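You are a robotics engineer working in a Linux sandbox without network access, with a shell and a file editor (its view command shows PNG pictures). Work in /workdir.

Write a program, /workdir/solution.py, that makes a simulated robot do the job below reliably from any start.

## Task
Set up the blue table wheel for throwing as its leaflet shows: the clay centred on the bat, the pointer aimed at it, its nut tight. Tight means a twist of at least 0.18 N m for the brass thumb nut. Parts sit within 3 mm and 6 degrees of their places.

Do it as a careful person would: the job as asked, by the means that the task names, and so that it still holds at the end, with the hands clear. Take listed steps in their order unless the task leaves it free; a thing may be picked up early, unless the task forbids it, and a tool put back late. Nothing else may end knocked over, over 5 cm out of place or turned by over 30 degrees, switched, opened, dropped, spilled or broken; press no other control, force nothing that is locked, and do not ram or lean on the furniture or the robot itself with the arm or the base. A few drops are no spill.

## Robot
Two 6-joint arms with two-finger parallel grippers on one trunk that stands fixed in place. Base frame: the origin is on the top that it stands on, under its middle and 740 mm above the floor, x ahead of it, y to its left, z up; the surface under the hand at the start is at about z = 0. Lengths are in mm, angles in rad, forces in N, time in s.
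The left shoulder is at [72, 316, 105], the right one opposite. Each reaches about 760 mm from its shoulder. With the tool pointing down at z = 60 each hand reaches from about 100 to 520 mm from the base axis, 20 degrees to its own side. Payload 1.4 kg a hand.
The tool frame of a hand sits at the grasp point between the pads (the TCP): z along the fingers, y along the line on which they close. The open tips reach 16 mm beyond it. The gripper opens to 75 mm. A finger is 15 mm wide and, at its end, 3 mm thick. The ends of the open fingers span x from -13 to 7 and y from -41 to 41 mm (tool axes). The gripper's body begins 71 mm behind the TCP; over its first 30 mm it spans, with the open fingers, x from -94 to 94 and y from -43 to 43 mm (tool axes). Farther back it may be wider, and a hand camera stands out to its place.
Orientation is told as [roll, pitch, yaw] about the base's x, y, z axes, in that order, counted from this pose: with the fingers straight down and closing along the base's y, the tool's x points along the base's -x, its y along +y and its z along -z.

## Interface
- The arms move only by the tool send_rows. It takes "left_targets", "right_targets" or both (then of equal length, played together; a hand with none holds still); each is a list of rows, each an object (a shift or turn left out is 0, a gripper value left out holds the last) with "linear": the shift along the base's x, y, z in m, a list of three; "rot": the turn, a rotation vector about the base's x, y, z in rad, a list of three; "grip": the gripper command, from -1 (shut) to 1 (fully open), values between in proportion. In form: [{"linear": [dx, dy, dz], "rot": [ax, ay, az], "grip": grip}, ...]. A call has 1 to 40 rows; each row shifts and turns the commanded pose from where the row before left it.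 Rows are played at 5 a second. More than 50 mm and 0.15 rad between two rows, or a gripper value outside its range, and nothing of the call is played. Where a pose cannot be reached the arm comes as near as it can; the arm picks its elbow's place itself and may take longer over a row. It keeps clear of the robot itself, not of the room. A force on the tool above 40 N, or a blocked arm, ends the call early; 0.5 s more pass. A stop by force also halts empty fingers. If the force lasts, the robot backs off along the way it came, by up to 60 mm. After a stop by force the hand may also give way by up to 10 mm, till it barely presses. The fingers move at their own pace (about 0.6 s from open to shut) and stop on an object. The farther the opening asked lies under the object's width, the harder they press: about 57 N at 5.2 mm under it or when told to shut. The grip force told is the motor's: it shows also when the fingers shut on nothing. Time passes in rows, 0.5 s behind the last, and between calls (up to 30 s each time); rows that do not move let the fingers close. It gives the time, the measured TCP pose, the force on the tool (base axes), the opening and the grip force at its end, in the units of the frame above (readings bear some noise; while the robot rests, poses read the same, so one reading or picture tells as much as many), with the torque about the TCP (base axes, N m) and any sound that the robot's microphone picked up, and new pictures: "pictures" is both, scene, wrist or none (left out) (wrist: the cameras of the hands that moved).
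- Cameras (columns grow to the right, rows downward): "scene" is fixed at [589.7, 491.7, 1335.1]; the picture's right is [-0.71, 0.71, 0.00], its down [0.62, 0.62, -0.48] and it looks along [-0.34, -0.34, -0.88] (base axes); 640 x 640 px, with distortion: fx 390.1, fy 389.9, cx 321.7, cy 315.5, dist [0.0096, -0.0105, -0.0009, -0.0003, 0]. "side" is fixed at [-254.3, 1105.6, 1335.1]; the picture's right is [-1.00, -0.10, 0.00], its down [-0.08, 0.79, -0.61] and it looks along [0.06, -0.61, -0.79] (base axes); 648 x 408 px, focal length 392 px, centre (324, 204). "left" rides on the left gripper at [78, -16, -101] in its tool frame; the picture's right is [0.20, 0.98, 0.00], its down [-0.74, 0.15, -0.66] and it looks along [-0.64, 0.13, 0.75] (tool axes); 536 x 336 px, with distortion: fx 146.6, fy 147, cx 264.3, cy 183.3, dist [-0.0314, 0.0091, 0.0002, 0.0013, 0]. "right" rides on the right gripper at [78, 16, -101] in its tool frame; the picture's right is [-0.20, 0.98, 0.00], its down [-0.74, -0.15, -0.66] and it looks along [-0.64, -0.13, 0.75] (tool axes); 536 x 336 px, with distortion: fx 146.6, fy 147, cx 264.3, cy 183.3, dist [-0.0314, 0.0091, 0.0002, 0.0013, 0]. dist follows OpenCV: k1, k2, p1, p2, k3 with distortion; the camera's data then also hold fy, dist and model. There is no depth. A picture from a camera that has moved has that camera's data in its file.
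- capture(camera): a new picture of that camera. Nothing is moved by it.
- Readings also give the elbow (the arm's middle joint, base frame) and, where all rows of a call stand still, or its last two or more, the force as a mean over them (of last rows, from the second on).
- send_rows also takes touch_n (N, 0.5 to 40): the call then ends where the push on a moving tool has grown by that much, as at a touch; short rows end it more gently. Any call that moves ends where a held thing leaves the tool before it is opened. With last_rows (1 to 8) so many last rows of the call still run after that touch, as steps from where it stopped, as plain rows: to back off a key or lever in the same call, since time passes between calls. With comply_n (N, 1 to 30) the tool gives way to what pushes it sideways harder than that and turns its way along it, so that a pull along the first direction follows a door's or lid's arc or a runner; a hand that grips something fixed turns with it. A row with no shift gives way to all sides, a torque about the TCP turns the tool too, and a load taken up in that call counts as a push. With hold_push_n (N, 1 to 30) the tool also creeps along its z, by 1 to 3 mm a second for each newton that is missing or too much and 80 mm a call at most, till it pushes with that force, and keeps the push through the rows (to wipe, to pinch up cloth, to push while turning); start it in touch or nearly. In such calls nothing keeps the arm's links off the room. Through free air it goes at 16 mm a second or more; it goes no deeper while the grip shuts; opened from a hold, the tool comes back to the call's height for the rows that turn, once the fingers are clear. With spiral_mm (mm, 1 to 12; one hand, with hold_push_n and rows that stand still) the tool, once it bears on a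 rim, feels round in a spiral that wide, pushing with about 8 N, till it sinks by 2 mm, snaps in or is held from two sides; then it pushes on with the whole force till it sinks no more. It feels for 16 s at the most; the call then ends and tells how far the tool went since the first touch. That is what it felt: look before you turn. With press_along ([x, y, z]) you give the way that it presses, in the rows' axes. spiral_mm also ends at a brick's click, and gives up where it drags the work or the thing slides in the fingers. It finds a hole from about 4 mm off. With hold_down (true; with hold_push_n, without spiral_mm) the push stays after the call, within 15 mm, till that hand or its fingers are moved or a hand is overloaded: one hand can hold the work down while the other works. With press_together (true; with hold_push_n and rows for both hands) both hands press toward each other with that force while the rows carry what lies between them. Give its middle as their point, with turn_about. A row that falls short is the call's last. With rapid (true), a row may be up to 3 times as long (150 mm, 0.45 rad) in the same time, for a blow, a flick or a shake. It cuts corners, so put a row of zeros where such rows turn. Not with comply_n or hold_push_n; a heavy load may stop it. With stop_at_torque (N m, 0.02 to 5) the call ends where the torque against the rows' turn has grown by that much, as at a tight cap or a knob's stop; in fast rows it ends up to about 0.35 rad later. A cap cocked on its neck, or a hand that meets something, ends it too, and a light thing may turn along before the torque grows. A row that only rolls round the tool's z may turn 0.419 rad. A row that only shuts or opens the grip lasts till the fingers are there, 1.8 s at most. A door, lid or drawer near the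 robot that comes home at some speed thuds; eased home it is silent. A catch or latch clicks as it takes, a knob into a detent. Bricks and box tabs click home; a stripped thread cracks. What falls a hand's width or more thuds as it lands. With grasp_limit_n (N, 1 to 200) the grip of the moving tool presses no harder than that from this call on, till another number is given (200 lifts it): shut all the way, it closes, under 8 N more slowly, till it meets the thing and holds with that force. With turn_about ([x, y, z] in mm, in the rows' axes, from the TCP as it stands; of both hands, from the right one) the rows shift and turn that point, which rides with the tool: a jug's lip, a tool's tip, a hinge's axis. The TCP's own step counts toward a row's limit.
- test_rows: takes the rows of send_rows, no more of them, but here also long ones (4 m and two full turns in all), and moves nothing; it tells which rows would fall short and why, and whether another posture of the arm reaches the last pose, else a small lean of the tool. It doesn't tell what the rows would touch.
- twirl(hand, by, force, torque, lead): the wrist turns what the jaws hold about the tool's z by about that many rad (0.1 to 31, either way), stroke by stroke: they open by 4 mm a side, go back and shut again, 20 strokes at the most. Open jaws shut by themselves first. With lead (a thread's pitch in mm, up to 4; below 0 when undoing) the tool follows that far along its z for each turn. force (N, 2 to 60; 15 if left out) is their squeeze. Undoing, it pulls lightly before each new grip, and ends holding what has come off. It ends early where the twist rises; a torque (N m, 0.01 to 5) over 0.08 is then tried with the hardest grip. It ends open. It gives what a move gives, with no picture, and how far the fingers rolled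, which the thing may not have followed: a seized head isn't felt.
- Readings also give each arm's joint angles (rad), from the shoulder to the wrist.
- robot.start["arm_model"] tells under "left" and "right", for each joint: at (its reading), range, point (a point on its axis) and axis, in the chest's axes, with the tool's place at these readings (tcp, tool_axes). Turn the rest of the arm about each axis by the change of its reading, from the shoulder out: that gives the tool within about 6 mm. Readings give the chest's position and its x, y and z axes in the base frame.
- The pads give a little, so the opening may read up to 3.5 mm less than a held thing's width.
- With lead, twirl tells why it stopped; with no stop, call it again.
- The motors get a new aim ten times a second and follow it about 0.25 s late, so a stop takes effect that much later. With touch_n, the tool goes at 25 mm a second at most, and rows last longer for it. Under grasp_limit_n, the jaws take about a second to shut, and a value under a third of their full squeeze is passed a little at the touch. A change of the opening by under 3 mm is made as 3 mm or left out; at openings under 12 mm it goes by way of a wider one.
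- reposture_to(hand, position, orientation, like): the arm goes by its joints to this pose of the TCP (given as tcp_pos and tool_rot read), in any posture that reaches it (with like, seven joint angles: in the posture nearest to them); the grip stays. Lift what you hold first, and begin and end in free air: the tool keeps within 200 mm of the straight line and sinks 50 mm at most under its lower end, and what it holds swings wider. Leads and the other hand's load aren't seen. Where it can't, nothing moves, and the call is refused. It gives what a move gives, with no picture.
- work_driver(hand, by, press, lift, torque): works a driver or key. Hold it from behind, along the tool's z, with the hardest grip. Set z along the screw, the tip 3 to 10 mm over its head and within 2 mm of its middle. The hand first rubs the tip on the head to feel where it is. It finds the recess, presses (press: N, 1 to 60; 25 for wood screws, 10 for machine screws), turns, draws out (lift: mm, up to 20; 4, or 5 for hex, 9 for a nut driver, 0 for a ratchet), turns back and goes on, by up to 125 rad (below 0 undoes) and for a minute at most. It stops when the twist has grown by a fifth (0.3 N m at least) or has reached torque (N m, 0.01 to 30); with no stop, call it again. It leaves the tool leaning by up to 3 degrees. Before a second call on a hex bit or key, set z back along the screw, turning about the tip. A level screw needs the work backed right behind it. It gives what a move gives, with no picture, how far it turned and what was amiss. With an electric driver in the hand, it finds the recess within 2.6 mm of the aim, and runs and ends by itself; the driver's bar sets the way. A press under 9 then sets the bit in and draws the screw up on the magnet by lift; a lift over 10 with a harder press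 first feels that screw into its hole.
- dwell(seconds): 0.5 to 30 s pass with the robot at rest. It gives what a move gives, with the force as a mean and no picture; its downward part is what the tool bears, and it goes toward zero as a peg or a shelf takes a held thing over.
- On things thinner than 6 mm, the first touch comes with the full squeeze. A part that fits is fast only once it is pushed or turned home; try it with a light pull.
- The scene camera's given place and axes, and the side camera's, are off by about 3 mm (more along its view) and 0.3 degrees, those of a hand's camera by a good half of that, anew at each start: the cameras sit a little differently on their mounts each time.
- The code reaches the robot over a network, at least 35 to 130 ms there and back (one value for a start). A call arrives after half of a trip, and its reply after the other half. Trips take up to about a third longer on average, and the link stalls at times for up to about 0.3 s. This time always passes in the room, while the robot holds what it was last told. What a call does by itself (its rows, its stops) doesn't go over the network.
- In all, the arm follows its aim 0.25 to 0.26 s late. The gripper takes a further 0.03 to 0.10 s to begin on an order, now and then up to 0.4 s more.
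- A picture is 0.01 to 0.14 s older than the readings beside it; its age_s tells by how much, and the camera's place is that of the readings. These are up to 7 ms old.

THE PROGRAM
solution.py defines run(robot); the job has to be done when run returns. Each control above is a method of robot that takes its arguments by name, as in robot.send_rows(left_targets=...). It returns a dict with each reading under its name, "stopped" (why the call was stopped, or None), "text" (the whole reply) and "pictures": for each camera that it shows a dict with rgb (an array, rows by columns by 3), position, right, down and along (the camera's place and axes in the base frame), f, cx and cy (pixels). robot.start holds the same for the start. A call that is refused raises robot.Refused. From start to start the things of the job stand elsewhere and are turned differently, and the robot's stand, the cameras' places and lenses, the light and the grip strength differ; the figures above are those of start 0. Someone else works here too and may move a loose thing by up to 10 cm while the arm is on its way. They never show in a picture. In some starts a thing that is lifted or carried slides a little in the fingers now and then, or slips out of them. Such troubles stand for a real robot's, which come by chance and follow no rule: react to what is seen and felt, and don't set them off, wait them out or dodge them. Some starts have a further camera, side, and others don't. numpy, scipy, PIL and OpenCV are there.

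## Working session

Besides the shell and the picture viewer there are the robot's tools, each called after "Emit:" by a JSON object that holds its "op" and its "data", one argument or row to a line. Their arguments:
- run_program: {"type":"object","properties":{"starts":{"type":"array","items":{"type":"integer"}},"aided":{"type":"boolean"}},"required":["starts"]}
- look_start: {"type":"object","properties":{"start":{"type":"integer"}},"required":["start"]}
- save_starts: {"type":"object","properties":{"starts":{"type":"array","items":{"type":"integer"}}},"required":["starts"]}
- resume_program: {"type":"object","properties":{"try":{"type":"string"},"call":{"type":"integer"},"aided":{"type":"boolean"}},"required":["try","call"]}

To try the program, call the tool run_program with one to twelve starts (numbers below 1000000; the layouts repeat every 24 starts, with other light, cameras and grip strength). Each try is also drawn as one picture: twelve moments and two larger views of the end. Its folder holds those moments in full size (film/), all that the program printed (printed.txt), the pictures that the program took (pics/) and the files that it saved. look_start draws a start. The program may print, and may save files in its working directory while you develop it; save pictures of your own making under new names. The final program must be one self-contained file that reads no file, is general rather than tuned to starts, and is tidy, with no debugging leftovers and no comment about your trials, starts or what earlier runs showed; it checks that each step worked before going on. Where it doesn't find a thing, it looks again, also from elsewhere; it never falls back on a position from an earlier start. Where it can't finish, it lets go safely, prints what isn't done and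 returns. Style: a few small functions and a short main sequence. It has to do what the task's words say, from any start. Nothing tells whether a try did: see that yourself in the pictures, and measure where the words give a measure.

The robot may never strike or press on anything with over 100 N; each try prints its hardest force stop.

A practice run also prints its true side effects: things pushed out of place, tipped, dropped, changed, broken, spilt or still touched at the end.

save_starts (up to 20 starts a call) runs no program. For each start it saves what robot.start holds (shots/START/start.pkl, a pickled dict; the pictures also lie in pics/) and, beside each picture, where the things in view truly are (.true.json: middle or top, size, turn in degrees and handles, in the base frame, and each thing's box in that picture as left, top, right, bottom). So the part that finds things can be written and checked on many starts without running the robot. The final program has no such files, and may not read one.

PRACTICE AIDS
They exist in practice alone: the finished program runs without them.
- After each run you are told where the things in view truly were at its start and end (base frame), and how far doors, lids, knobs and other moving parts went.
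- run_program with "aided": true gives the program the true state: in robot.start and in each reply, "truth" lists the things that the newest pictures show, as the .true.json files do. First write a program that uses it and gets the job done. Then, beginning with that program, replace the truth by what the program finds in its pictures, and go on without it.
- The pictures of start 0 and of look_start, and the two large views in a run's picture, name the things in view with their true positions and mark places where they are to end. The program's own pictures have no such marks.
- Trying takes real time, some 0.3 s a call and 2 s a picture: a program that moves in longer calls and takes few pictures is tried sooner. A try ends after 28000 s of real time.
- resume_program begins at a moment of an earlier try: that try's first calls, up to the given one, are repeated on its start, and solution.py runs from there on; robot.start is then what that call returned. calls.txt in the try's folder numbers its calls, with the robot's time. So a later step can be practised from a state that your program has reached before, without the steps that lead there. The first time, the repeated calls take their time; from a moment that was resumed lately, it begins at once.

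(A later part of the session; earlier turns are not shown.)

```bash
cd /workdir && cat src/60_*.py src/70_*.py
```

```text
# ------------------------------------------------------------------- the arms

PLAY = np.array([0.0025, 0.002, 0.002, 0.003, 0.004, 0.004])
# Joint offsets, sag for each N m, play, and the shift and turn of the arm's foot and of its tool.
MODEL_SIGMA = np.r_[[0.01, 0.01, 0.015, 0.025, 0.035, 0.035], [0.001, 0.002, 0.004, 0.012, 0.012, 0.012], PLAY,
                    [2, 2, 1.5, 0.01, 0.015, 0.005], [2, 2, 2, 0.01, 0.01, 0.015]]
NO_LOAD = (0, 0, 0), 0.0


def rows_along(poses, grip):
    rows = [offset(A, B) for A, B in zip(poses, poses[1:])]
    return [dict(linear=list(v[:3] / 1000), rot=list(v[3:]), **({} if grip is None else {'grip': grip})) for v in rows]


def grip_for(opening):
    return None if opening is None else float(np.clip(opening / 37.5 - 1, -1, 1))


def room(balls, solids, spare=0.0):
    """The least gap from the balls to the table and the solids, as a share of the gap that they need."""
    points, size, need = balls[:, :3], balls[:, 3], 0.5 + balls[:, 3] / 3 + spare
    least = ((points[:, 2] - size) / need).min()
    for entry in solids:
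        if isinstance(entry, np.ndarray):
            gap = (cdist(points, entry[:, :3]) - entry[:, 3]).min(1)
            least = min(least, ((gap - size) / need).min())
            continue
        to_solid, middle, solid = entry
        near = norm(points - middle, axis=1) < solid.radius + size + need
        if near.any():
            least = min(least, ((solid.gap(place(to_solid, points[near])) - size[near]) / need[near]).min())
    return min(least, 1.0)


class Arm:
    """An arm and its hand. Its pose is where the tool truly is, its reading what the motors tell."""

    def __init__(self, cell, side):
        self.cell, self.side, self.belief = cell, side, cell.belief
        self.chain = Chain(1 if side == 'right' else -1)
        self.index = self.belief.add(MODEL_SIGMA)
        self.hold, self.payload, self.q = None, NO_LOAD, np.zeros(6)
        self.fingers = {s: Body(self.belief, np.eye(4), parent=self, shape=FINGERS[s], name='finger') for s in FINGERS}
        self.palm = Body(self.belief, np.eye(4), parent=self, shape=PALM, name='palm')
        self.read(cell.robot.start)
        picture = cell.robot.start['pictures'][side]
        camera = pose(picture['position'])
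        camera[:3, :3] = Rotation.from_matrix(np.transpose([picture[k] for k in ('right', 'down', 'along')])).as_matrix()
        self.camera = Body(self.belief, inv(self.reading) @ camera, [1.7] * 3 + [0.003] * 3, self)
        self.gain, self.parked = gain_for(picture), self.bulk(self.lookout(-25 * self.chain.sign))

    def read(self, reply):
        self.reading = pose(reply[self.side + '_tcp_pos'], Rotation.from_euler('xyz', reply[self.side + '_tool_rot']).as_rotvec()) @ DOWN
        self.opening, self.force = reply[self.side + '_grip_width'], np.array(reply[self.side + '_contact_force'])
        self.twist = reply[self.side + '_wrist_torque'][2]
        q, _ = self.chain.joints(self.reading)
        self.belief.fade(self.index[12:18], np.exp(-np.abs(q - self.q) / 0.15), PLAY)
        self.q, self.frames = q, self.chain.frames(q)
        self.loads = self.chain.loads(self.frames, self.payload)
        for side, finger in self.fingers.items():
            finger.T = pose(side * self.opening / 2 * Y)

    def true_pose(self, q, loads):
        offsets, sag, play, foot, tip = self.belief.mean[self.index].reshape(5, 6)
        return step(foot) @ self.chain.frames(q + offsets + sag * loads + play)[6] @ step(tip)

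    @property
    def pose(self):
        return self.true_pose(self.q, self.loads)

    def jacobian(self):
        J, screws = np.zeros((6, len(self.belief.mean))), self.chain.screws(self.frames)
        J[:, self.index] = np.hstack([screws, screws * self.loads, screws, np.eye(6), adjoint(self.pose)])
        return J

    def aim(self, T):
        """The reading at which the tool truly is at T."""
        A = T
        for _ in range(3):
            q, _ = self.chain.joints(A)
            frames = self.chain.frames(q)
            A = frames[6] @ inv(self.true_pose(q, self.chain.loads(frames, self.payload))) @ T
        return A

    def balls(self, frames=None, T=None, opening=None):
        """Balls that fill the arm and its hand, as they are or with the tool at T."""
        frames, T = (self.frames, self.pose) if frames is None else (frames, T)
        hand = place_balls(T, hand_balls(round(self.opening if opening is None else opening), self.chain.sign))
        return np.vstack([hand] + [place_balls(frames[k], balls) for k, balls in ARM_BALLS.items()])

    def lookout(self, azimuth):
        """The frames with the hand high over the top and its camera looking down."""
        return self.chain.frames(np.array([self.chain.sign * azimuth * DEG, 0, 1.25, 1.5, np.pi / 2, 0]))

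    def bulk(self, frames):
        """Balls that the other arm keeps out of when this one stands so."""
        upper_arm = place_balls(frames[1], np.array([(0, 0, z, 40) for z in range(0, 300, 66)]))
        return np.vstack([self.balls(frames, frames[6], 75)[-17:], upper_arm]) + [0, 0, 0, 65]

    @property
    def other(self):
        return next(arm for arm in self.cell.arms if arm is not self)

    @property
    def held(self):
        return [thing for thing in self.cell.things if thing.parent is self]

    def ease(self, T, opening, solids):
        """How well the arm can stand with its tool at T: 1 is in comfort, below 0 not at all."""
        q, margin = self.chain.joints(T)
        if -0.05 < margin < 0.25:
            q, margin = self.chain.joints(self.aim(T))
        if margin < 0.03:
            return margin - 0.03
        return min((margin - 0.03) / 0.15, room(self.balls(self.chain.frames(q), T, opening), solids + [self.other.parked]))

    def travel(self, T, opening=None):
        """Goes to the true pose T in an arc by the joints, clear of everything."""
        for _ in range(3):
            stopped = self.send([self.chain.frames(q)[6] for q in self.route(T, opening)[1:]], opening)['stopped']
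            if not stopped or norm(offset(self.pose, T)[:3]) < 15:
                return
        raise Failed(f'the {self.side} arm was held up on its way ({stopped})')

    def route(self, T, opening):
        """Tries ever higher arcs until one has room."""
        goal, margin = self.chain.joints(self.aim(T))
        if margin < -0.1:
            raise Failed(f'the {self.side} arm cannot reach its goal')
        solids, chance = self.cell.solids(self.held) + [self.other.bulk(self.other.frames)], np.random.default_rng(0)
        best = -np.inf, None
        for rise in np.linspace(0, 1.6, 120):
            high = chance.uniform([-0.7, 0.7, 1.0], [0.3, 1.3, 1.5])
            knots = self.q + np.outer([0, *chance.uniform([0, 0.7], [0.3, 1]), 1] if rise else [0, 1 / 3, 2 / 3, 1], goal - self.q)
            knots[1:3, 1:5] += rise * chance.uniform(0.3, 1, (2, 1)) * (np.r_[high, np.pi / 2] - knots[1:3, 1:5])
            path = self.arc(knots)
            best = max(best, (self.clearance(path, max(self.opening, opening or 0), solids), path), key=lambda b: b[0])
            if best[0] > 0.85:
                break
        if best[0] < -0.1:
            raise Failed(f'no clear way for the {self.side} arm')
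        log('   route', round(best[0], 2), round(rise, 2))
        return best[1]

    def arc(self, knots):
        """Postures along the curve that four postures span, a row apart, slow at both ends."""
        def curve(n):
            t = np.linspace(0, 1, n + 1)[:, None]
            t = t - 0.7 * np.sin(2 * np.pi * t) / (2 * np.pi)
            blend = np.hstack([(1 - t) ** 3, 3 * t * (1 - t) ** 2, 3 * t * t * (1 - t), t ** 3])
            return (blend @ knots).clip(LOWER + 0.01, UPPER - 0.01)
        poses = [self.chain.frames(q)[6] for q in curve(12)]
        steps = np.array([offset(A, B) for A, B in zip(poses, poses[1:])])
        return curve(int(12 * max(norm(steps[:, :3], axis=1).max() / 40, norm(steps[:, 3:], axis=1).max() / 0.125)) + 2)

    def clearance(self, path, opening, solids):
        """The room for the arm and its load along a path; it needs more, the farther it is from the ends."""
        frames = [self.chain.frames(q) for q in path]
        load = [np.c_[place(part.local, part.shape.points), np.zeros(len(part.shape.points))] for part in self.held]
        balls, spare = [], []
        for q, F in zip(path[1:], frames[1:]):
            T = self.true_pose(q, self.chain.loads(F, self.payload))
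            away = min(norm(offset(F[6], end[6]) * [1, 1, 1, 80, 80, 80]) for end in (frames[0], frames[-1]))
            balls.append(np.vstack([self.balls(F, T, opening)] + [place_balls(T, b) for b in load]))
            spare.append(np.full(len(balls[-1]), min(0.3 * away, 16)))
        return room(np.vstack(balls), solids, np.concatenate(spare))

    def call(self, control, **options):
        reply = getattr(self.cell.robot, control)(**options)
        for arm in self.cell.arms:
            arm.read(reply)
        return reply

    def send(self, readings, opening=None, **options):
        """Goes through these readings, a row to each; gives the last reply."""
        rows = rows_along([self.reading, *readings], grip_for(opening))
        for k in range(0, len(rows), 40):
            reply = self.call('send_rows', **{self.side + '_targets': rows[k:k + 40]}, **options)
            if self.held and (self.opening < self.hold.grasp.width / 2 or 'left the tool' in (reply['stopped'] or '')):
                raise Lost(self.held[0], 'slipped out of the fingers')
            if reply['stopped']:
                break
        return reply

    def move(self, T, opening=None, pace=25, **options):
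        """Goes straight to the true pose T, by pace mm a row."""
        v = offset(self.reading, self.aim(T))
        n = int(max(norm(v[:3]) / pace, norm(v[3:]) / 0.12)) + 1
        return self.send([shifted(self.reading, v * (k + 1) / n) for k in range(n)], opening, **options)

    def reach(self, T, within=0.7, **options):
        """Moves to T and takes up what the soft joints leave undone."""
        for share in (1, 0.7, 0.6, 0.6, 0.5):
            reply = self.move(between(self.pose, T, share), **options)
            if reply['stopped'] or norm(offset(self.pose, T) * [1, 1, 0.6, 40, 40, 40]) < within:
                break
        return reply

    def grip(self, opening, **options):
        return self.send([self.reading], opening, **options)

    def frozen(self):
        """The camera, the palm and the fingers, tied to the present posture."""
        still, bodies = copy.copy(self), [copy.copy(body) for body in (self.camera, self.palm, *self.fingers.values())]
        for body in bodies:
            body.parent = still
        return bodies

    def view(self, picture=None):
        picture = picture or self.grip(None, pictures='wrist')['pictures'][self.side]
        (camera, *hand), others = self.frozen(), self.other.balls()
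        return View(picture, self.gain, camera, hand + self.other.frozen()[2:], self.cell.things, others[others[:, 3] > 8])

    def look(self, *wanted, view=None):
        """Takes a picture and learns from all that it shows; gives how well each thing fits."""
        view = view or self.view()
        if self.opening > 60 and not self.held:
            for finger in view.hand[1:3]:
                view.observe(finger)
        eye = self.camera.pose[:3, 3]
        near = [b for b in self.cell.things if b not in wanted and norm(b.pose[:3, 3] - eye) < 450 + b.shape.radius]
        return {body: view.observe(body, body in wanted) for body in [*wanted, *near]}


# ------------------------------------------------------------ finding the parts

NO_EDGES = np.zeros((0, 12))
# What stands round the wheel and must be left alone: its leaflet, the other kit and that kit's leaflet.
BENCH = Shape(Solid(np.vstack([block(110, 216, 0, 0, 316), block(36, 216, 285, 285, 390)])),
              *[Solid(rod(24, 0, top, x, -500)) for x, top in ((-120, 11), (-42, 11), (36, 11), (115, 39))],
              Solid(block(140, 35, 0, 75, 0, -595)), Solid(block(160, 100, 0, 200, 0, -750)),
              Solid(np.vstack([block(120, 220, 0, 0, 296, -760), block(40, 220, 290, 290, 376, -760)])), edges=NO_EDGES)
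TRUNK = Shape(Solid(block(40, 40, 0, 900)), *[Solid(points) for y in (300, -300) for points in
                                               (block(40, 105, 0, 12, 60, y), rod(45, 0, 160, 60, y))], edges=NO_EDGES)
REST = Shape(Solid(block(42, 55, -28, -0.5)), edges=NO_EDGES)
IN_RACK = [('pin', (-50, 0, 30)), ('pin', (-5, 0, 30)), ('post', (45, 0, 4))]
GRID = 3
TONES = np.array([(1 / 3, 1 / 3, 1 / 3), (1, -1.22, 0.22), (0.133, 1.133, -0.867)])


class Looks(NamedTuple):
    """How a part shows on the top. Colours are brightness, redness and yellowness against the top's."""
    colour: tuple
    spread: tuple
    level: float          # the height of its outline over its origin
    headings: np.ndarray  # those that look different
    feet: tuple = (0,)    # the heights at which it may lie


LOOKS = {
    'wheel': Looks((-0.2, -0.62, -0.76), (1, 0.35, 0.4), DECK, np.arange(-40, 41, 10) * DEG),
    'pan': Looks((0.5, -0.115, -0.16), (0.9, 0.06, 0.18), 20, turns(24)),
    'head': Looks((0.6, -0.13, -0.22), (0.6, 0.06, 0.15), 20, turns(18) / 2),
    'bat': Looks((-0.3, 0.6, -0.16), (1, 0.3, 0.3), 9, turns(18) / 2, (28, 0)),
    'rack': Looks((0.3, 0, 0.16), (0.45, 0.06, 0.1), 30, turns(36)),
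    'pointer': Looks((-1.3, -0.05, -0.85), (0.9, 0.3, 0.45), 7, turns(36)),
    'ball': Looks((-0.1, -0.08, 0.25), (0.8, 0.045, 0.15), 22, turns(1)),
    'nut': Looks((-0.45, -0.08, 0.8), (0.8, 0.25, 0.45), 10, turns(1)),
}


@functools.lru_cache
def stencil(name, heading):
    """Weights that are positive on a part's outline from above and negative round it."""
    shape, gap = SHAPES[name], round(LOOKS[name].level / 2.5 / GRID)
    n = int(norm(shape.points[:, :2], axis=1).max() / GRID) + gap + 4
    points = np.stack(np.mgrid[-n:n + 1, -n:n + 1, -1:0], -1).reshape(-1, 3) * GRID @ spin(heading)[:3, :3]
    inside = shape.hides(3000 * Z, points).reshape(2 * n + 1, -1)
    away = cv2.distanceTransform(np.uint8(~inside), cv2.DIST_L2, 5)
    ring = (away > gap) & (away <= gap + 3)
    return inside / inside.sum() - 0.8 * ring / ring.sum()


def plane(level):
    """A grid of points at one height over the top."""
    x, y = np.mgrid[20:780:GRID, -520:950:GRID]
    return np.stack([x, y, np.full(x.shape, level)], -1)


def sharpness(view, points):
    """How well the picture shows these points of the top; 0 where something known hides the top."""
    eye = view.camera.pose[:3, 3]
    rays = points.reshape(-1, 3) - eye
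    weight = (-rays[:, 2] * 500 ** 2 / norm(rays, axis=1) ** 3) ** 2
    weight *= (rays[:, 2] < 0) & (weight > 0.03)
    weight[weight > 0] *= view.in_sight(None, eye + (rays * (0.5 - eye[2]) / rays[:, 2:])[weight > 0])
    return np.minimum(weight, 2).reshape(points.shape[:-1])


def tones(view, points):
    uv = np.float32(view.pixels(place(inv(view.camera.pose), points)))
    return np.log(cv2.remap(view.image, uv, None, cv2.INTER_LINEAR) + 8) @ TONES.T


def top_colour(view):
    points = plane(0)[::4, ::4]
    seen, colour = tones(view, points)[sharpness(view, points) > 0], np.array([4.45, 0.18, 2.46])
    for width in (0.07, 0.06, 0.04, 0.04):
        alike = (np.abs(seen - colour) < [1, width, 2 * width]).all(1)
        colour = np.median(seen[alike], 0) if alike.any() else colour
    return colour


def guesses(views, name):
    """The few poses at which a part's outline covers its colour best, each with its score."""
    looks, maps = LOOKS[name], []
    for foot in looks.feet:
        points, likeness, total = plane(foot + looks.level), 0, 0.05
        for view in views:
            weight = cv2.resize(sharpness(view, points[1::3, 1::3]), points.shape[1::-1])
            off = (tones(view, points) - top_colour(view) - looks.colour) / looks.spread
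            likeness += weight * np.exp(-np.square(np.square(off)).sum(2))
            total += weight
        maps.append([cv2.filter2D(np.float32(likeness / total), -1, stencil(name, a), borderType=cv2.BORDER_CONSTANT)
                     for a in looks.headings])
    scores = np.array(maps)
    least = max(0.15, 0.75 * scores.max())
    for _ in range(4):
        f, k, i, j = np.unravel_index(scores.argmax(), scores.shape)
        if scores[f, k, i, j] > least:
            yield pose([*points[i, j, :2], looks.feet[f]], looks.headings[k] * Z), scores[f, k, i, j]
        scores[f, np.cos(looks.headings - looks.headings[k]) > 0.95, max(i - 6, 0):i + 7, max(j - 6, 0):j + 7] = 0


class Cell:
    """The robot, the things that it has seen and those that it still misses."""

    def __init__(self, robot):
        self.robot, self.belief = robot, Belief()
        self.things = [Body(self.belief, np.eye(4), shape=TRUNK)]
        self.arms = [Arm(self, side) for side in ('left', 'right')]
        self.missing = [Body(self.belief, None, np.ones(6), shape=SHAPES[name], name=name)
                        for name in ('wheel', 'head', 'pan', 'pan', 'bat', 'rack', 'pointer', 'ball', 'nut')]

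    def named(self, name):
        return [thing for thing in self.things if thing.name == name]

    def solids(self, without=()):
        posed = [(thing.pose, solid) for thing in self.things if thing not in without for solid in thing.shape.solids]
        return [(inv(T), place(T, solid.middle), solid) for T, solid in posed]

    def seek(self, views):
        """Looks for the missing parts in these pictures."""
        sigma = [6, 6, 0.2, 0.002, 0.002, 0.12]
        for part in list(self.missing):
            if part.name != 'wheel' and not self.named('wheel'):
                break
            best = 0, None, []
            for T, score in guesses(views, part.name):
                part.put(T, sigma)
                worth = {view: sharpness(view, place(T, part.shape.points)).mean() for view in views}
                good = sorted([view for view in views if worth[view] > 0.1 * max(worth.values())], key=worth.get)[::-1]
                fit = np.mean([view.match(part, True).fit for view in good[:2]] or 0)
                log('      cand', part.name, show(T), round(score, 2), round(fit, 2), len(good))
                if fit > (0.2 if part.name == 'ball' else 0.45):
                    best = max(best, (fit + score, T, good), key=lambda b: b[0])
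            if best[0]:
                part.put(best[1], sigma)
                first, *rest = best[2]
                match = first.match(part, True)
                part.loosen([50, 50, 0, 0, 0, 0.3], part.pose)
                first.observe(part, match=match)
                for view in rest:
                    view.observe(part, True)
                self.enter(part)

    def enter(self, part):
        """Adds a part that was found, and what goes with it."""
        self.missing.remove(part)
        self.things.append(part)
        if part.name == 'wheel':
            self.things.append(Body(self.belief, np.eye(4), parent=part, shape=BENCH))
        if part.name == 'bat' and part.pose[2, 3] > 20:
            self.things.append(Body(self.belief, part.pose, shape=REST, name='rest'))
        if part.name == 'rack':
            part.shape = SHAPES['bare rack']
            self.things += [Body(self.belief, pose(at), [0.5, 0.5, 0.2, 0.01, 0.01, 0.03], part, SHAPES[name], name)
                            for name, at in IN_RACK]

    def ground(self, points):
        """The height of what is known to lie under each of these points of the top."""
        height = np.zeros(len(points))
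        for rise in 2.0 ** np.arange(7, -2, -1):
            height += rise * ~unhidden(1e5 * Z, points + np.outer(height + rise, Z), self.things)
        return height

    def hunt(self, part, lies, views, point, reach):
        """The likeliest poses for a part that lies about a point in one of several ways, level or not."""
        chance, size, found = np.random.default_rng(0), part.shape.radius, []
        tilt = 0.25 if size > 50 else 0.03
        spots = chance.normal(size=(30000, 3)) * [reach, reach, 0]
        spots[:, 2] = self.ground(point + spots + chance.normal(size=spots.shape) * [size / 3, size / 3, 0])
        for lie, heading in itertools.product(lies, turns(12)):
            level = pose(point, heading * Z) @ pose(-place(lie, part.shape.middle) * [1, 1, 0])
            T, A = level @ lie, adjoint(inv(lie))
            shifts = spots[chance.integers(len(spots), size=min(150 * reach, 9000))] @ level[:3, :3]
            leans = chance.normal(size=(len(shifts), 3)) * [tilt * size, tilt, tilt] * chance.integers(2, size=(len(shifts), 1))
            moves = np.c_[shifts + leans[:, :1] * Z, leans[:, 1:], chance.uniform(-0.27, 0.27, len(shifts))] @ A.T
            doubt = A * np.square([2 * reach, 2 * reach, 150, tilt, tilt, 0.3]) @ A.T
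            score, move = search([(view, view.edges(part, T, alone=True)) for view in views], T, moves, doubt,
                                 [r for r in BLURS[:-1] if r < max(4, size / 5)])
            found.append((score, T @ step(move)))
        return sorted(found, key=lambda f: -f[0])
```

```bash
cd /workdir && cat src/75_*.py src/80_*.py
```

```text
# --------------------------------------------------------------------- grasps

PAD = np.array([(7.1, 0, -40), (7.1, 0, 16), (-3.5, 0, 16), (-53, 0, -40)])


def pinch(point, heading, tilt, depth, lean=0.0):
    """The tool with its pads centred on a point and reaching some depth below it."""
    outline = place(tool((0, 0, 0), 0, tilt), PAD)
    low = outline[:, 2].argmin()
    z = outline[low, 2] + depth
    x = np.mean([np.interp(z, side[:, 2], side[:, 0]) for side in (outline[low::-1], outline[low:])])
    return pose(point, heading * Z) @ spin(lean, X) @ tool((-x, 0, -z), 0, tilt)


class Grasp(NamedTuple):
    tool: np.ndarray   # in the part's frame
    point: np.ndarray  # between the pads
    width: float
    cost: float
    lie: np.ndarray    # how the part rests when it is taken so


# The ways in which a part may rest on a level face.
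UPRIGHT = np.eye(4)
ROD_SIDE, PIN_OVER = pose(6 * Z, np.pi / 2 * Y), pose(10 * Z, np.pi * Y)
NUT_SIDE, NUT_OVER = pose(13.2 * Z, np.pi / 2 * Y), pose(14.2 * Z, np.pi * Y)
POINTER_END, POINTER_OVER = pose(11 * Z, -np.pi / 2 * Y), pose(14.8 * Z, np.pi * X)
POINTER_SIDES = [pose(11 * Z, side * np.pi / 2 * X) for side in (1, -1)]
STEEP = range(-40, 56, 5)


def grasps(spots, width, depth, tilts, best_tilt, lie=UPRIGHT):
    """All pinches at the spots (point, heading, lean, cost) of a part that rests so."""
    return [Grasp(inv(lie) @ pinch(place(lie, np.array(point)), heading, tilt * DEG, depth, lean), np.array(point),
                  width, cost + abs(tilt - best_tilt) / 120, lie) for point, heading, lean, cost in spots for tilt in tilts]


def around(point, n, first=0.0, cost=0.0):
    return [(point, first + a, 0, cost) for a in turns(n)]


class Kind(NamedTuple):
    """How a part is handled."""
    grasps: list
    gap: float       # from each open finger to the part
    force: float     # the most that it is squeezed with
    mass: float
    symmetry: int    # how many turns about its axis look the same
    sink: float      # how far it goes down onto its seat
    waits: tuple = (UPRIGHT,)  # how it may be put down between two grasps
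    leans: tuple = (0,)        # how far askew the fingers may take it


KINDS = {
    'pan': Kind(grasps([((118.6 * np.cos(a), 118.6 * np.sin(a), 32), a + side * np.pi / 2, side * 0.185, abs(a - np.pi / 2) / 3)
                        for a in np.arange(30, 151, 10) * DEG for side in (1, -1)], 3.8, 14, range(-10, 51, 10), 15),
                12, 200, 0.15, 1, 16),
    'head': Kind(grasps(around((0, 0, 20), 2, np.pi / 2), 51, 10, range(0, 51, 5), 20), 8.5, 200, 0.4, 2, 18),
    'pin': Kind(grasps(around((0, 0, 5), 24), 12, 3, range(0, 61, 10), 10) +
                grasps(around((0, 0, 8), 2), 12, 4, STEEP, -20, ROD_SIDE) +
                grasps(around((0, 0, 3), 24), 12, 4.5, STEEP, 45, PIN_OVER), 9, 200, 0, 24, 12, (ROD_SIDE,)),
    'bat': Kind(grasps(around((69.5, 0, 9), 2, np.pi / 2) + around((-69.5, 0, 9), 2, np.pi / 2), 17, 7.5, range(-5, 56, 5), 15),
                7.5, 200, 0.2, 2, 10),
    'ball': Kind(grasps(around((0, 0, 19), 24), 52, 8, range(0, 51, 10), 15), 12, 6, 0.12, 24, 0),
    'post': Kind(grasps([spot for z in (50, 65, 80, 100) for spot in around((0, 0, z), 4, 0, z / 400)], 12, 10, range(30, 81, 5), 45) +
                 grasps([spot for z in (60, 80, 100) for spot in around((0, 0, z), 2, 0, z / 400)], 12, 4, STEEP, -20, ROD_SIDE),
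                 19, 200, 0.05, 4, 30, (ROD_SIDE,)),
    'pointer': Kind(grasps(around((0, 0, 8), 2), 22, 5.5, range(-10, 56, 5), 20) +
                    grasps([spot for x in (30, 45, 60) for spot in around((x, 0, 5), 2, 0, x / 150)], 12, 3.5, range(-10, 56, 5), 20) +
                    grasps(around((40, 0, 5), 2), 12, 4, range(-60, -24, 5), -40, POINTER_END) +
                    grasps(around((45, 0, 5), 2), 12, 4, STEEP, 0, POINTER_OVER) +
                    [g for lie in POINTER_SIDES for g in grasps(around((45, 0, 5), 2), 9, 4, STEEP, 0, lie)],
                    8, 200, 0.02, 1, 26, (UPRIGHT, POINTER_END), (0, 0.1, -0.1, 0.2, -0.2)),
    'nut': Kind(grasps(around((0, 0, 8.5), 24), 26.4, 4.5, range(10, 56, 5), 25) +
                grasps(around((0, 0, 9.5), 2), 26.4, 4.5, STEEP, -30, NUT_SIDE) +
                grasps(around((0, 0, 8), 24), 26.4, 3.5, STEEP, 45, NUT_OVER), 10, 200, 0.05, 24, 4.5, (UPRIGHT, NUT_SIDE)),
}


def lies_of(name):
    return list({id(grasp.lie): grasp.lie for grasp in KINDS[name].grasps}.values()) if name in KINDS else [UPRIGHT]


def backed_off(T, name):
    """Where the open hand waits before it takes a part, and goes after it has let go."""
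    return lifted(T, 10) @ pose(-50 * Z) if name == 'post' else lifted(T, 50 if name == 'ball' else 32)


def like(T, name):
    return [T @ spin(a) for a in turns(KINDS[name].symmetry)]


class Hold(NamedTuple):
    merit: float
    arm: Arm
    grasp: Grasp
    opening: float
    askew: np.ndarray  # the tool in the part's frame as the fingers shut


class Planner:
    """Chooses the hand and the grasp for a part."""

    def __init__(self, cell, part):
        self.cell, self.part, self.kind = cell, part, KINDS[part.name]
        self.solids, self.known = cell.solids([part]), {}

    def ease(self, hold, T, rise):
        if T[2, 2] > 0 or abs(T[2, 1]) > 0.7:
            return -1.0
        key = hold.arm.side, hold.opening, rise, (T.round(2) + 0.0).tobytes()
            ease = 1.0
            for at in (T, lifted(T, max(rise + 7, 16)), backed_off(T, self.part.name) if self.part.name == 'post' else T):
                if ease > 0:
                    ease = min(ease, hold.arm.ease(at, hold.opening, self.solids))
            self.known[key] = ease

    def sift(self, holds, poses, rise, taking=False):
        """Those of the holds that also serve at one of the poses, best first."""
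        rated = [(hold, max(self.ease(hold, T @ (hold.askew if taking else hold.grasp.tool), rise) for T in poses)) for hold in holds]
        return sorted([hold._replace(merit=min(hold.merit, ease - hold.grasp.cost)) for hold, ease in rated if ease > 0],
                      key=lambda hold: -hold.merit)

    def holds(self, lie, leans=(0,)):
        for grasp, lean, arm in itertools.product(self.kind.grasps, leans if lie is UPRIGHT else (0,), self.cell.arms):
            if grasp.lie is lie:
                askew = pose(grasp.point + abs(lean) * grasp.width / 2 * Z, lean * X) @ pose(-grasp.point) @ grasp.tool
                yield Hold(1 - grasp.cost - 2 * abs(lean), arm, grasp, grasp.width + 2 * self.kind.gap, askew)

    def plan(self, seats):
        """(merit, hold, spot): the next hold, and where to put the part down if it can't go to a seat in one."""
        now = max(lies_of(self.part.name), key=lambda lie: (self.part.pose @ inv(lie))[2, 2])
        first = self.sift(self.holds(now, self.kind.leans), [self.part.pose], self.kind.sink, taking=True)
        best = max([(hold.merit, hold, None) for hold in self.sift(first, seats, self.kind.sink)[:1]] + [(-9, None, None)],
                   key=lambda way: way[0])
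        for lie in self.kind.waits:
            if best[0] < 0.3 and first and (lie is UPRIGHT or now is not UPRIGHT):
                last = self.sift(self.holds(lie), seats, self.kind.sink)[:12]
                for spot in self.spots(lie):
                    onward = self.sift(last, [spot], 0)
                    hither = onward and onward[0].merit - 0.35 > best[0] and self.sift(
                        first[:30] if lie is now else first, like(spot, self.part.name), 0)
                    if hither and min(hither[0].merit, onward[0].merit) - 0.35 > best[0]:
                        best = min(hither[0].merit, onward[0].merit) - 0.35, hither[0], spot
        return best

    def spots(self, lie):
        """Free places beside the wheel where the part may wait."""
        wheel, centred = self.cell.named('wheel')[0].pose, pose(-place(lie, self.part.shape.middle) * [1, 1, 0]) @ lie
        headings = turns(24)[:24 // self.kind.symmetry] if lie is UPRIGHT else turns(12)
        return filter(self.is_free, [pose(place(wheel, np.array([x, y, 0])) * [1, 1, 0], a * Z) @ centred
                                     for x, y in ((0, 220), (-100, -235), (-40, -215)) for a in headings])

    def is_free(self, spot):
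        points = place(lifted(spot, 16), self.part.shape.points)
        return room(np.c_[points, np.zeros(len(points))], self.solids, 15) > 0.95


# ------------------------------------------------------------------- handling

HOME = 2.3  # a part that is this near the bottom of its seat is in


def grasped(hold, part):
    """The pads have centred the part and lined it up with themselves."""
    arm = hold.arm
    part.attach(arm)
    part.loosen([0.3, 2, 0.3, 0.1, 0.01, 0.05], arm.pose)
    part.settle(arm.pose @ inv(hold.grasp.tool), [9, 0.3, 9, 0.015, 1, 0.015], arm.pose, arm)
    arm.hold, arm.payload = hold, (place(part.local, part.shape.middle), KINDS[part.name].mass)


def may_slide(hold, part, sink=1.5, turn=0.005):
    """A held part may sink in the fingers and droop round the line between them."""
    pads = place(part.pose, hold.grasp.point)
    lever = norm((place(part.pose, part.shape.middle) - pads)[:2])
    part.loosen([0.1, 0.1, sink, 0.002, 0.002, 0.002], pose(pads))
    part.loosen([0, 0, 0, 0, turn + lever / 1500, 0], pose(pads - hold.arm.pose[:3, 3]) @ hold.arm.pose)


def park(arm):
    T = arm.lookout(-25 * arm.chain.sign)[6]
    if norm(offset(arm.pose, T)[:3]) > 30:
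        arm.travel(T)


def survey(cell):
    """Looks over the whole top, and once more from other places if a part is still missing."""
    left, right = cell.arms
    for rounds in (((left, 30), (left, -5), (left, -50), (right, 45), (right, 10)),
                   ((right, -10), (right, 28), (right, -25), (left, -28), (left, 12), (left, 50))):
        views = []
        for arm, azimuth in rounds:
            if arm.other.q[0] > 0.3:
                park(arm.other)
            arm.travel(arm.lookout(azimuth)[6], 75)
            views.append(arm.view())
            arm.look(view=views[-1])
        cell.seek(views)
        if not cell.missing:
            return
    raise Failed('not found: ' + ', '.join(part.name for part in cell.missing))


def visit(cell, arms, points, distances, worth, obstacles=()):
    """Takes a hand to where its camera sees these points well; gives the arm, or None if there is no such place."""
    solids, ways = cell.solids() + list(obstacles), []
    for arm, distance, heading, tilt in itertools.product(arms, distances, turns(24), (5, 25, 40, 55, 70, 85)):
        T = tool(points.mean(0), heading, tilt * DEG) @ pose((-40, 0, -distance))
        ease, eye = arm.ease(T, 75, solids), (T @ arm.camera.local)[:3, 3]
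        if ease > 0.2:
            seen = unhidden(eye, points, [thing for thing in cell.things if not thing.held]).mean()
            ways.append((min(ease, 0.7) + 2 * seen - distance / 300 + worth(eye), arm, T))
    for _, arm, T in sorted(ways, key=lambda way: -way[0])[:12:3]:
        with contextlib.suppress(Failed):
            if not arm.other.held:
                park(arm.other)
            arm.travel(T, 75)
            log('   watch', arm.side, round(_, 2), show(T))
            return arm


def ring(point, radius):
    return point + rod(radius, 0, 0, sides=8)


def look_round(cell, point, radius, distance, views, count):
    """Adds pictures of a place, each taken from another side."""
    points = ring(point, radius)
    points[:, 2] = cell.ground(points).clip(0, 130) + 8
    for _ in range(count):
        sights = [unit(view.camera.pose[:3, 3] - points.mean(0)) for view in views]
        arm = visit(cell, cell.arms, points, [distance], lambda eye: min(
            [3 * norm(unit(eye - points.mean(0)) - sight) for sight in sights] + [2]) + unit(eye - points.mean(0))[2])
        if arm:
            views.append(arm.view())
            arm.look(view=views[-1])
            views[-1].blank_known()


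def best_pose(cell, part, views, point, reach):
    """Puts the part at the pose about a point that the pictures bear out best; gives the share of its edges that fits."""
    def fit(T):
        part.put(T, [2, 2, 2, 0.03, 0.03, 0.05])
        matches = [view.match(part, True) for view in views]
        return sum(match.support for match in matches) / sum(match.support / (match.fit + 0.01) + 1 for match in matches)
    return fit(max([T for _, T in cell.hunt(part, lies_of(part.name), views, point, reach)[:8]], key=fit))


def find_again(cell, part):
    """Looks for a thing round the place where it was last, then farther off, and makes sure of it from near."""
    last = place(part.pose, part.shape.middle) * [1, 1, 0]
    away = [thing for thing in cell.things if part in (thing, thing.parent)]
    cell.things[:] = [thing for thing in cell.things if thing not in away]
    for shift, reach in [(0, 50), (0, 110), (180 * Y, 90), (-180 * Y, 90), (-180 * X, 90), (180 * X, 90)]:
        views = []
        look_round(cell, last + shift, reach, 100 + 1.5 * reach, views, 3)
        if views and best_pose(cell, part, views, last + shift, reach) > SEEN:
            point = place(part.pose, part.shape.middle) * [1, 1, 0]
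            look_round(cell, point, part.shape.radius / 2, 50 + part.shape.radius, views, 2)
            if best_pose(cell, part, views, point, 8) > THERE:
                for view in views[::-1]:
                    view.observe(part, True)
                cell.things += away
                return
    raise Failed(f'the {part.name} is lost')


def release(hold, part):
    hold.arm.payload = NO_LOAD
    hold.arm.grip(hold.opening)
    hold.arm.move(backed_off(hold.arm.pose, part.name), pace=10)


def take(hold, part):
    """Picks the part up and draws it clear of where it lay."""
    arm, kind = hold.arm, KINDS[part.name]
    rack = [part.parent] if part.parent in arm.cell.named('rack') else []
    park(arm.other)
    arm.travel(backed_off(part.pose @ hold.askew, part.name), hold.opening)
    part.loosen(TURNED * (not rack), pose(part.pose[:3, 3]))
    for share in (1, 0.55):
        if max(fit for body, fit in arm.look(*rack, part).items() if body in (*rack, part)) < THERE:
            raise Lost((*rack, part)[0], 'is not where it was')
        T = part.pose @ hold.askew
        arm.reach(between(T, backed_off(T, part.name), share), 1.5)
    arm.look(part)
    arm.reach(part.pose @ hold.askew, pace=6, touch_n=10)
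    arm.look(part)
    arm.grip(0, grasp_limit_n=kind.force)
    if abs(arm.opening - hold.grasp.width) > 6 or arm.opening < 2:
        release(hold, part)
        raise Lost(part, 'was missed by the fingers')
    grasped(hold, part)
    arm.move(lifted(arm.pose, kind.sink + 6), pace=6)
    arm.move(lifted(arm.pose, 15))
    may_slide(hold, part)
    arm.look(part)


class Placing:
    """A held part on its way to a seat on a base; without a base the seat is on the top."""

    def __init__(self, hold, part, base, seat):
        self.hold, self.arm, self.part, self.base, self.seat = hold, hold.arm, part, base, seat
        self.rim, self.watcher = KINDS[part.name].sink if base else 0, None

    def over(self, height):
        return lifted(self.base.pose @ self.seat if self.base else self.seat, height)

    @property
    def miss(self):
        return offset(self.over(0), self.part.pose)

    def tool(self, height):
        return self.over(height) @ inv(self.part.local)

    def look(self):
        both = self.part, *[self.base] * bool(self.base)
        fit = self.arm.look(*both)[self.part]
        if self.watcher:
            self.watcher.look(*both[::-1])
        return fit

    def bumped(self, turn):
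        """Looks after a touch, which may rock a loose base and turn a round part in the fingers."""
        if self.base and self.base.parent:
            self.base.loosen([0.2, 0.2, 0, 0.02, 0.02, 0.01], self.base.pose)
        if self.part.held and KINDS[self.part.name].symmetry > 4:
            may_slide(self.hold, self.part, 0.2, turn)
        return self.look()

    def arrive(self):
        self.arm.travel(self.tool(self.rim + 16))
        may_slide(self.hold, self.part)
        if self.base and self.part.name in ('ball', 'post', 'pointer', 'nut'):
            self.watch()

    def watch(self):
        """One camera tells distance poorly, so the free hand comes to look from the side."""
        point, chain, cell = self.over(self.rim + 3)[:3, 3], self.arm.chain, self.arm.cell
        taken = [self.arm.bulk(chain.frames(chain.joints(self.tool(height))[0])) for height in (0, self.rim + 16)]
        sight = unit((point - self.arm.camera.pose[:3, 3]) * [1, 1, 0])
        self.watcher = visit(cell, [self.arm.other], ring(point, 8), (100, 140, 190),
                             lambda eye: -abs(unit((point - eye) * [1, 1, 0]) @ sight), taken)
        if self.watcher:
            self.watcher.look(*cell.named('wheel'))

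    def hover(self):
        for height in (10, 4):
            self.look()
            self.arm.reach(self.tool(self.rim + height), 0.2 + height / 8, pace=5)
        self.bumped(0)

    def touch_down(self, depth=4, force=5):
        self.arm.move(self.tool(-depth), pace=2, touch_n=force)
        self.bumped(0.02)
        log('   left', self.miss[:3])

    def feel(self):
        self.arm.send([self.arm.reading] * 3, hold_push_n=8, spiral_mm=3, press_along=[0, 0, -1])
        self.bumped(0.06)
        log('   left after spiral', self.miss[:3])

    def is_under(self, height, within=5):
        return self.miss[2] < height and norm(self.miss[:2]) < within

    def lower(self):
        """Goes down from touch to touch and feels round where the part bears on a ledge; tells whether it got home."""
        ledge = self.rim
        for force in (5, 7, 9, 11):
            self.touch_down(force=force)
            if not self.is_under(max(ledge - 1.5, HOME)) and self.is_under(np.inf, 2):
                self.feel()
            if self.is_under(HOME) or not self.is_under(ledge - 1.5):
                break
            ledge = self.miss[2]
            self.arm.move(self.tool(ledge + 1))
        return self.is_under(HOME)

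    def insert(self):
        for attempt in range(6):
            if attempt and not self.watcher:
                self.watch()
            self.hover()
            if self.lower():
                return
            self.arm.move(lifted(self.arm.pose, self.rim + 12 - self.miss[2]), pace=4)
            if attempt % 2:
                self.part.loosen(*self.part.slack)
                self.part.loosen(TURNED, self.part.pose)
            self.bumped(0.01)
        raise Failed(f'the {self.part.name} does not go into its place')

    def stand(self):
        self.hover()
        self.touch_down(0.5, 3)

    def let_go(self):
        part = self.part
        log('   SEAT', self.miss * [1, 1, 1, 57, 57, 57])
        part.attach(self.base)
        release(self.hold, part)
        part.put(self.seat, [0.7, 0.7, 0.3, 0.02, 0.02, 0.03] if self.rim else [1.5, 1.5, 0.5, 0.02, 0.02, 0.03], self.base)
        fit = self.bumped(0)
        log('   FREE', self.miss * [1, 1, 1, 57, 57, 57])
        if fit < SEEN:
            raise Lost(part, 'is not where it was put')


def carry(planner, hold, base, seats):
    """Brings the held part to over that one of the seats at which the arm is most at ease."""
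    ways = [Placing(hold, planner.part, base, T) for seat in seats for T in like(seat, planner.part.name)]
    placing = max(ways, key=lambda way: planner.ease(hold, way.over(0) @ hold.grasp.tool, way.rim))
    placing.arrive()
    return placing


def set_down(planner, hold, spots):
    placing = carry(planner, hold, None, spots)
    placing.stand()
    placing.let_go()


def fetch(cell, part, base, seat):
    """Brings a part to just over its seat, if need be by way of a free spot."""
    for _ in range(4):
        planner = Planner(cell, part)
        merit, hold, spot = planner.plan(like(base.pose @ seat, part.name))
        if hold is None:
            break
        log('PLAN', part.name, hold.arm.side, round(merit, 2), spot is not None, show(hold.grasp.tool))
        take(hold, part)
        if spot is None:
            return carry(planner, hold, base, [seat])
        set_down(planner, hold, [spot])
    raise Failed(f'neither hand can take the {part.name} to its place')


def install(cell, part, base, seat):
    """Puts a part on its seat and sees that it sits there."""
    for _ in range(8):
        try:
            placing = fetch(cell, part, base, seat)
            if placing.rim:
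                placing.insert()
            else:
                placing.stand()
            placing.let_go()
            if placing.is_under(HOME + 0.7, 5 if placing.rim else 1.6):
                return
            log('NOTE off its seat')
        except Lost as lost:
            log('NOTE', lost)
            if part.held:
                hold = part.parent.hold
                part.attach(None)
                release(hold, part)
            find_again(cell, lost.thing)
    raise Failed(f'the {part.name} does not stay in its place')
```

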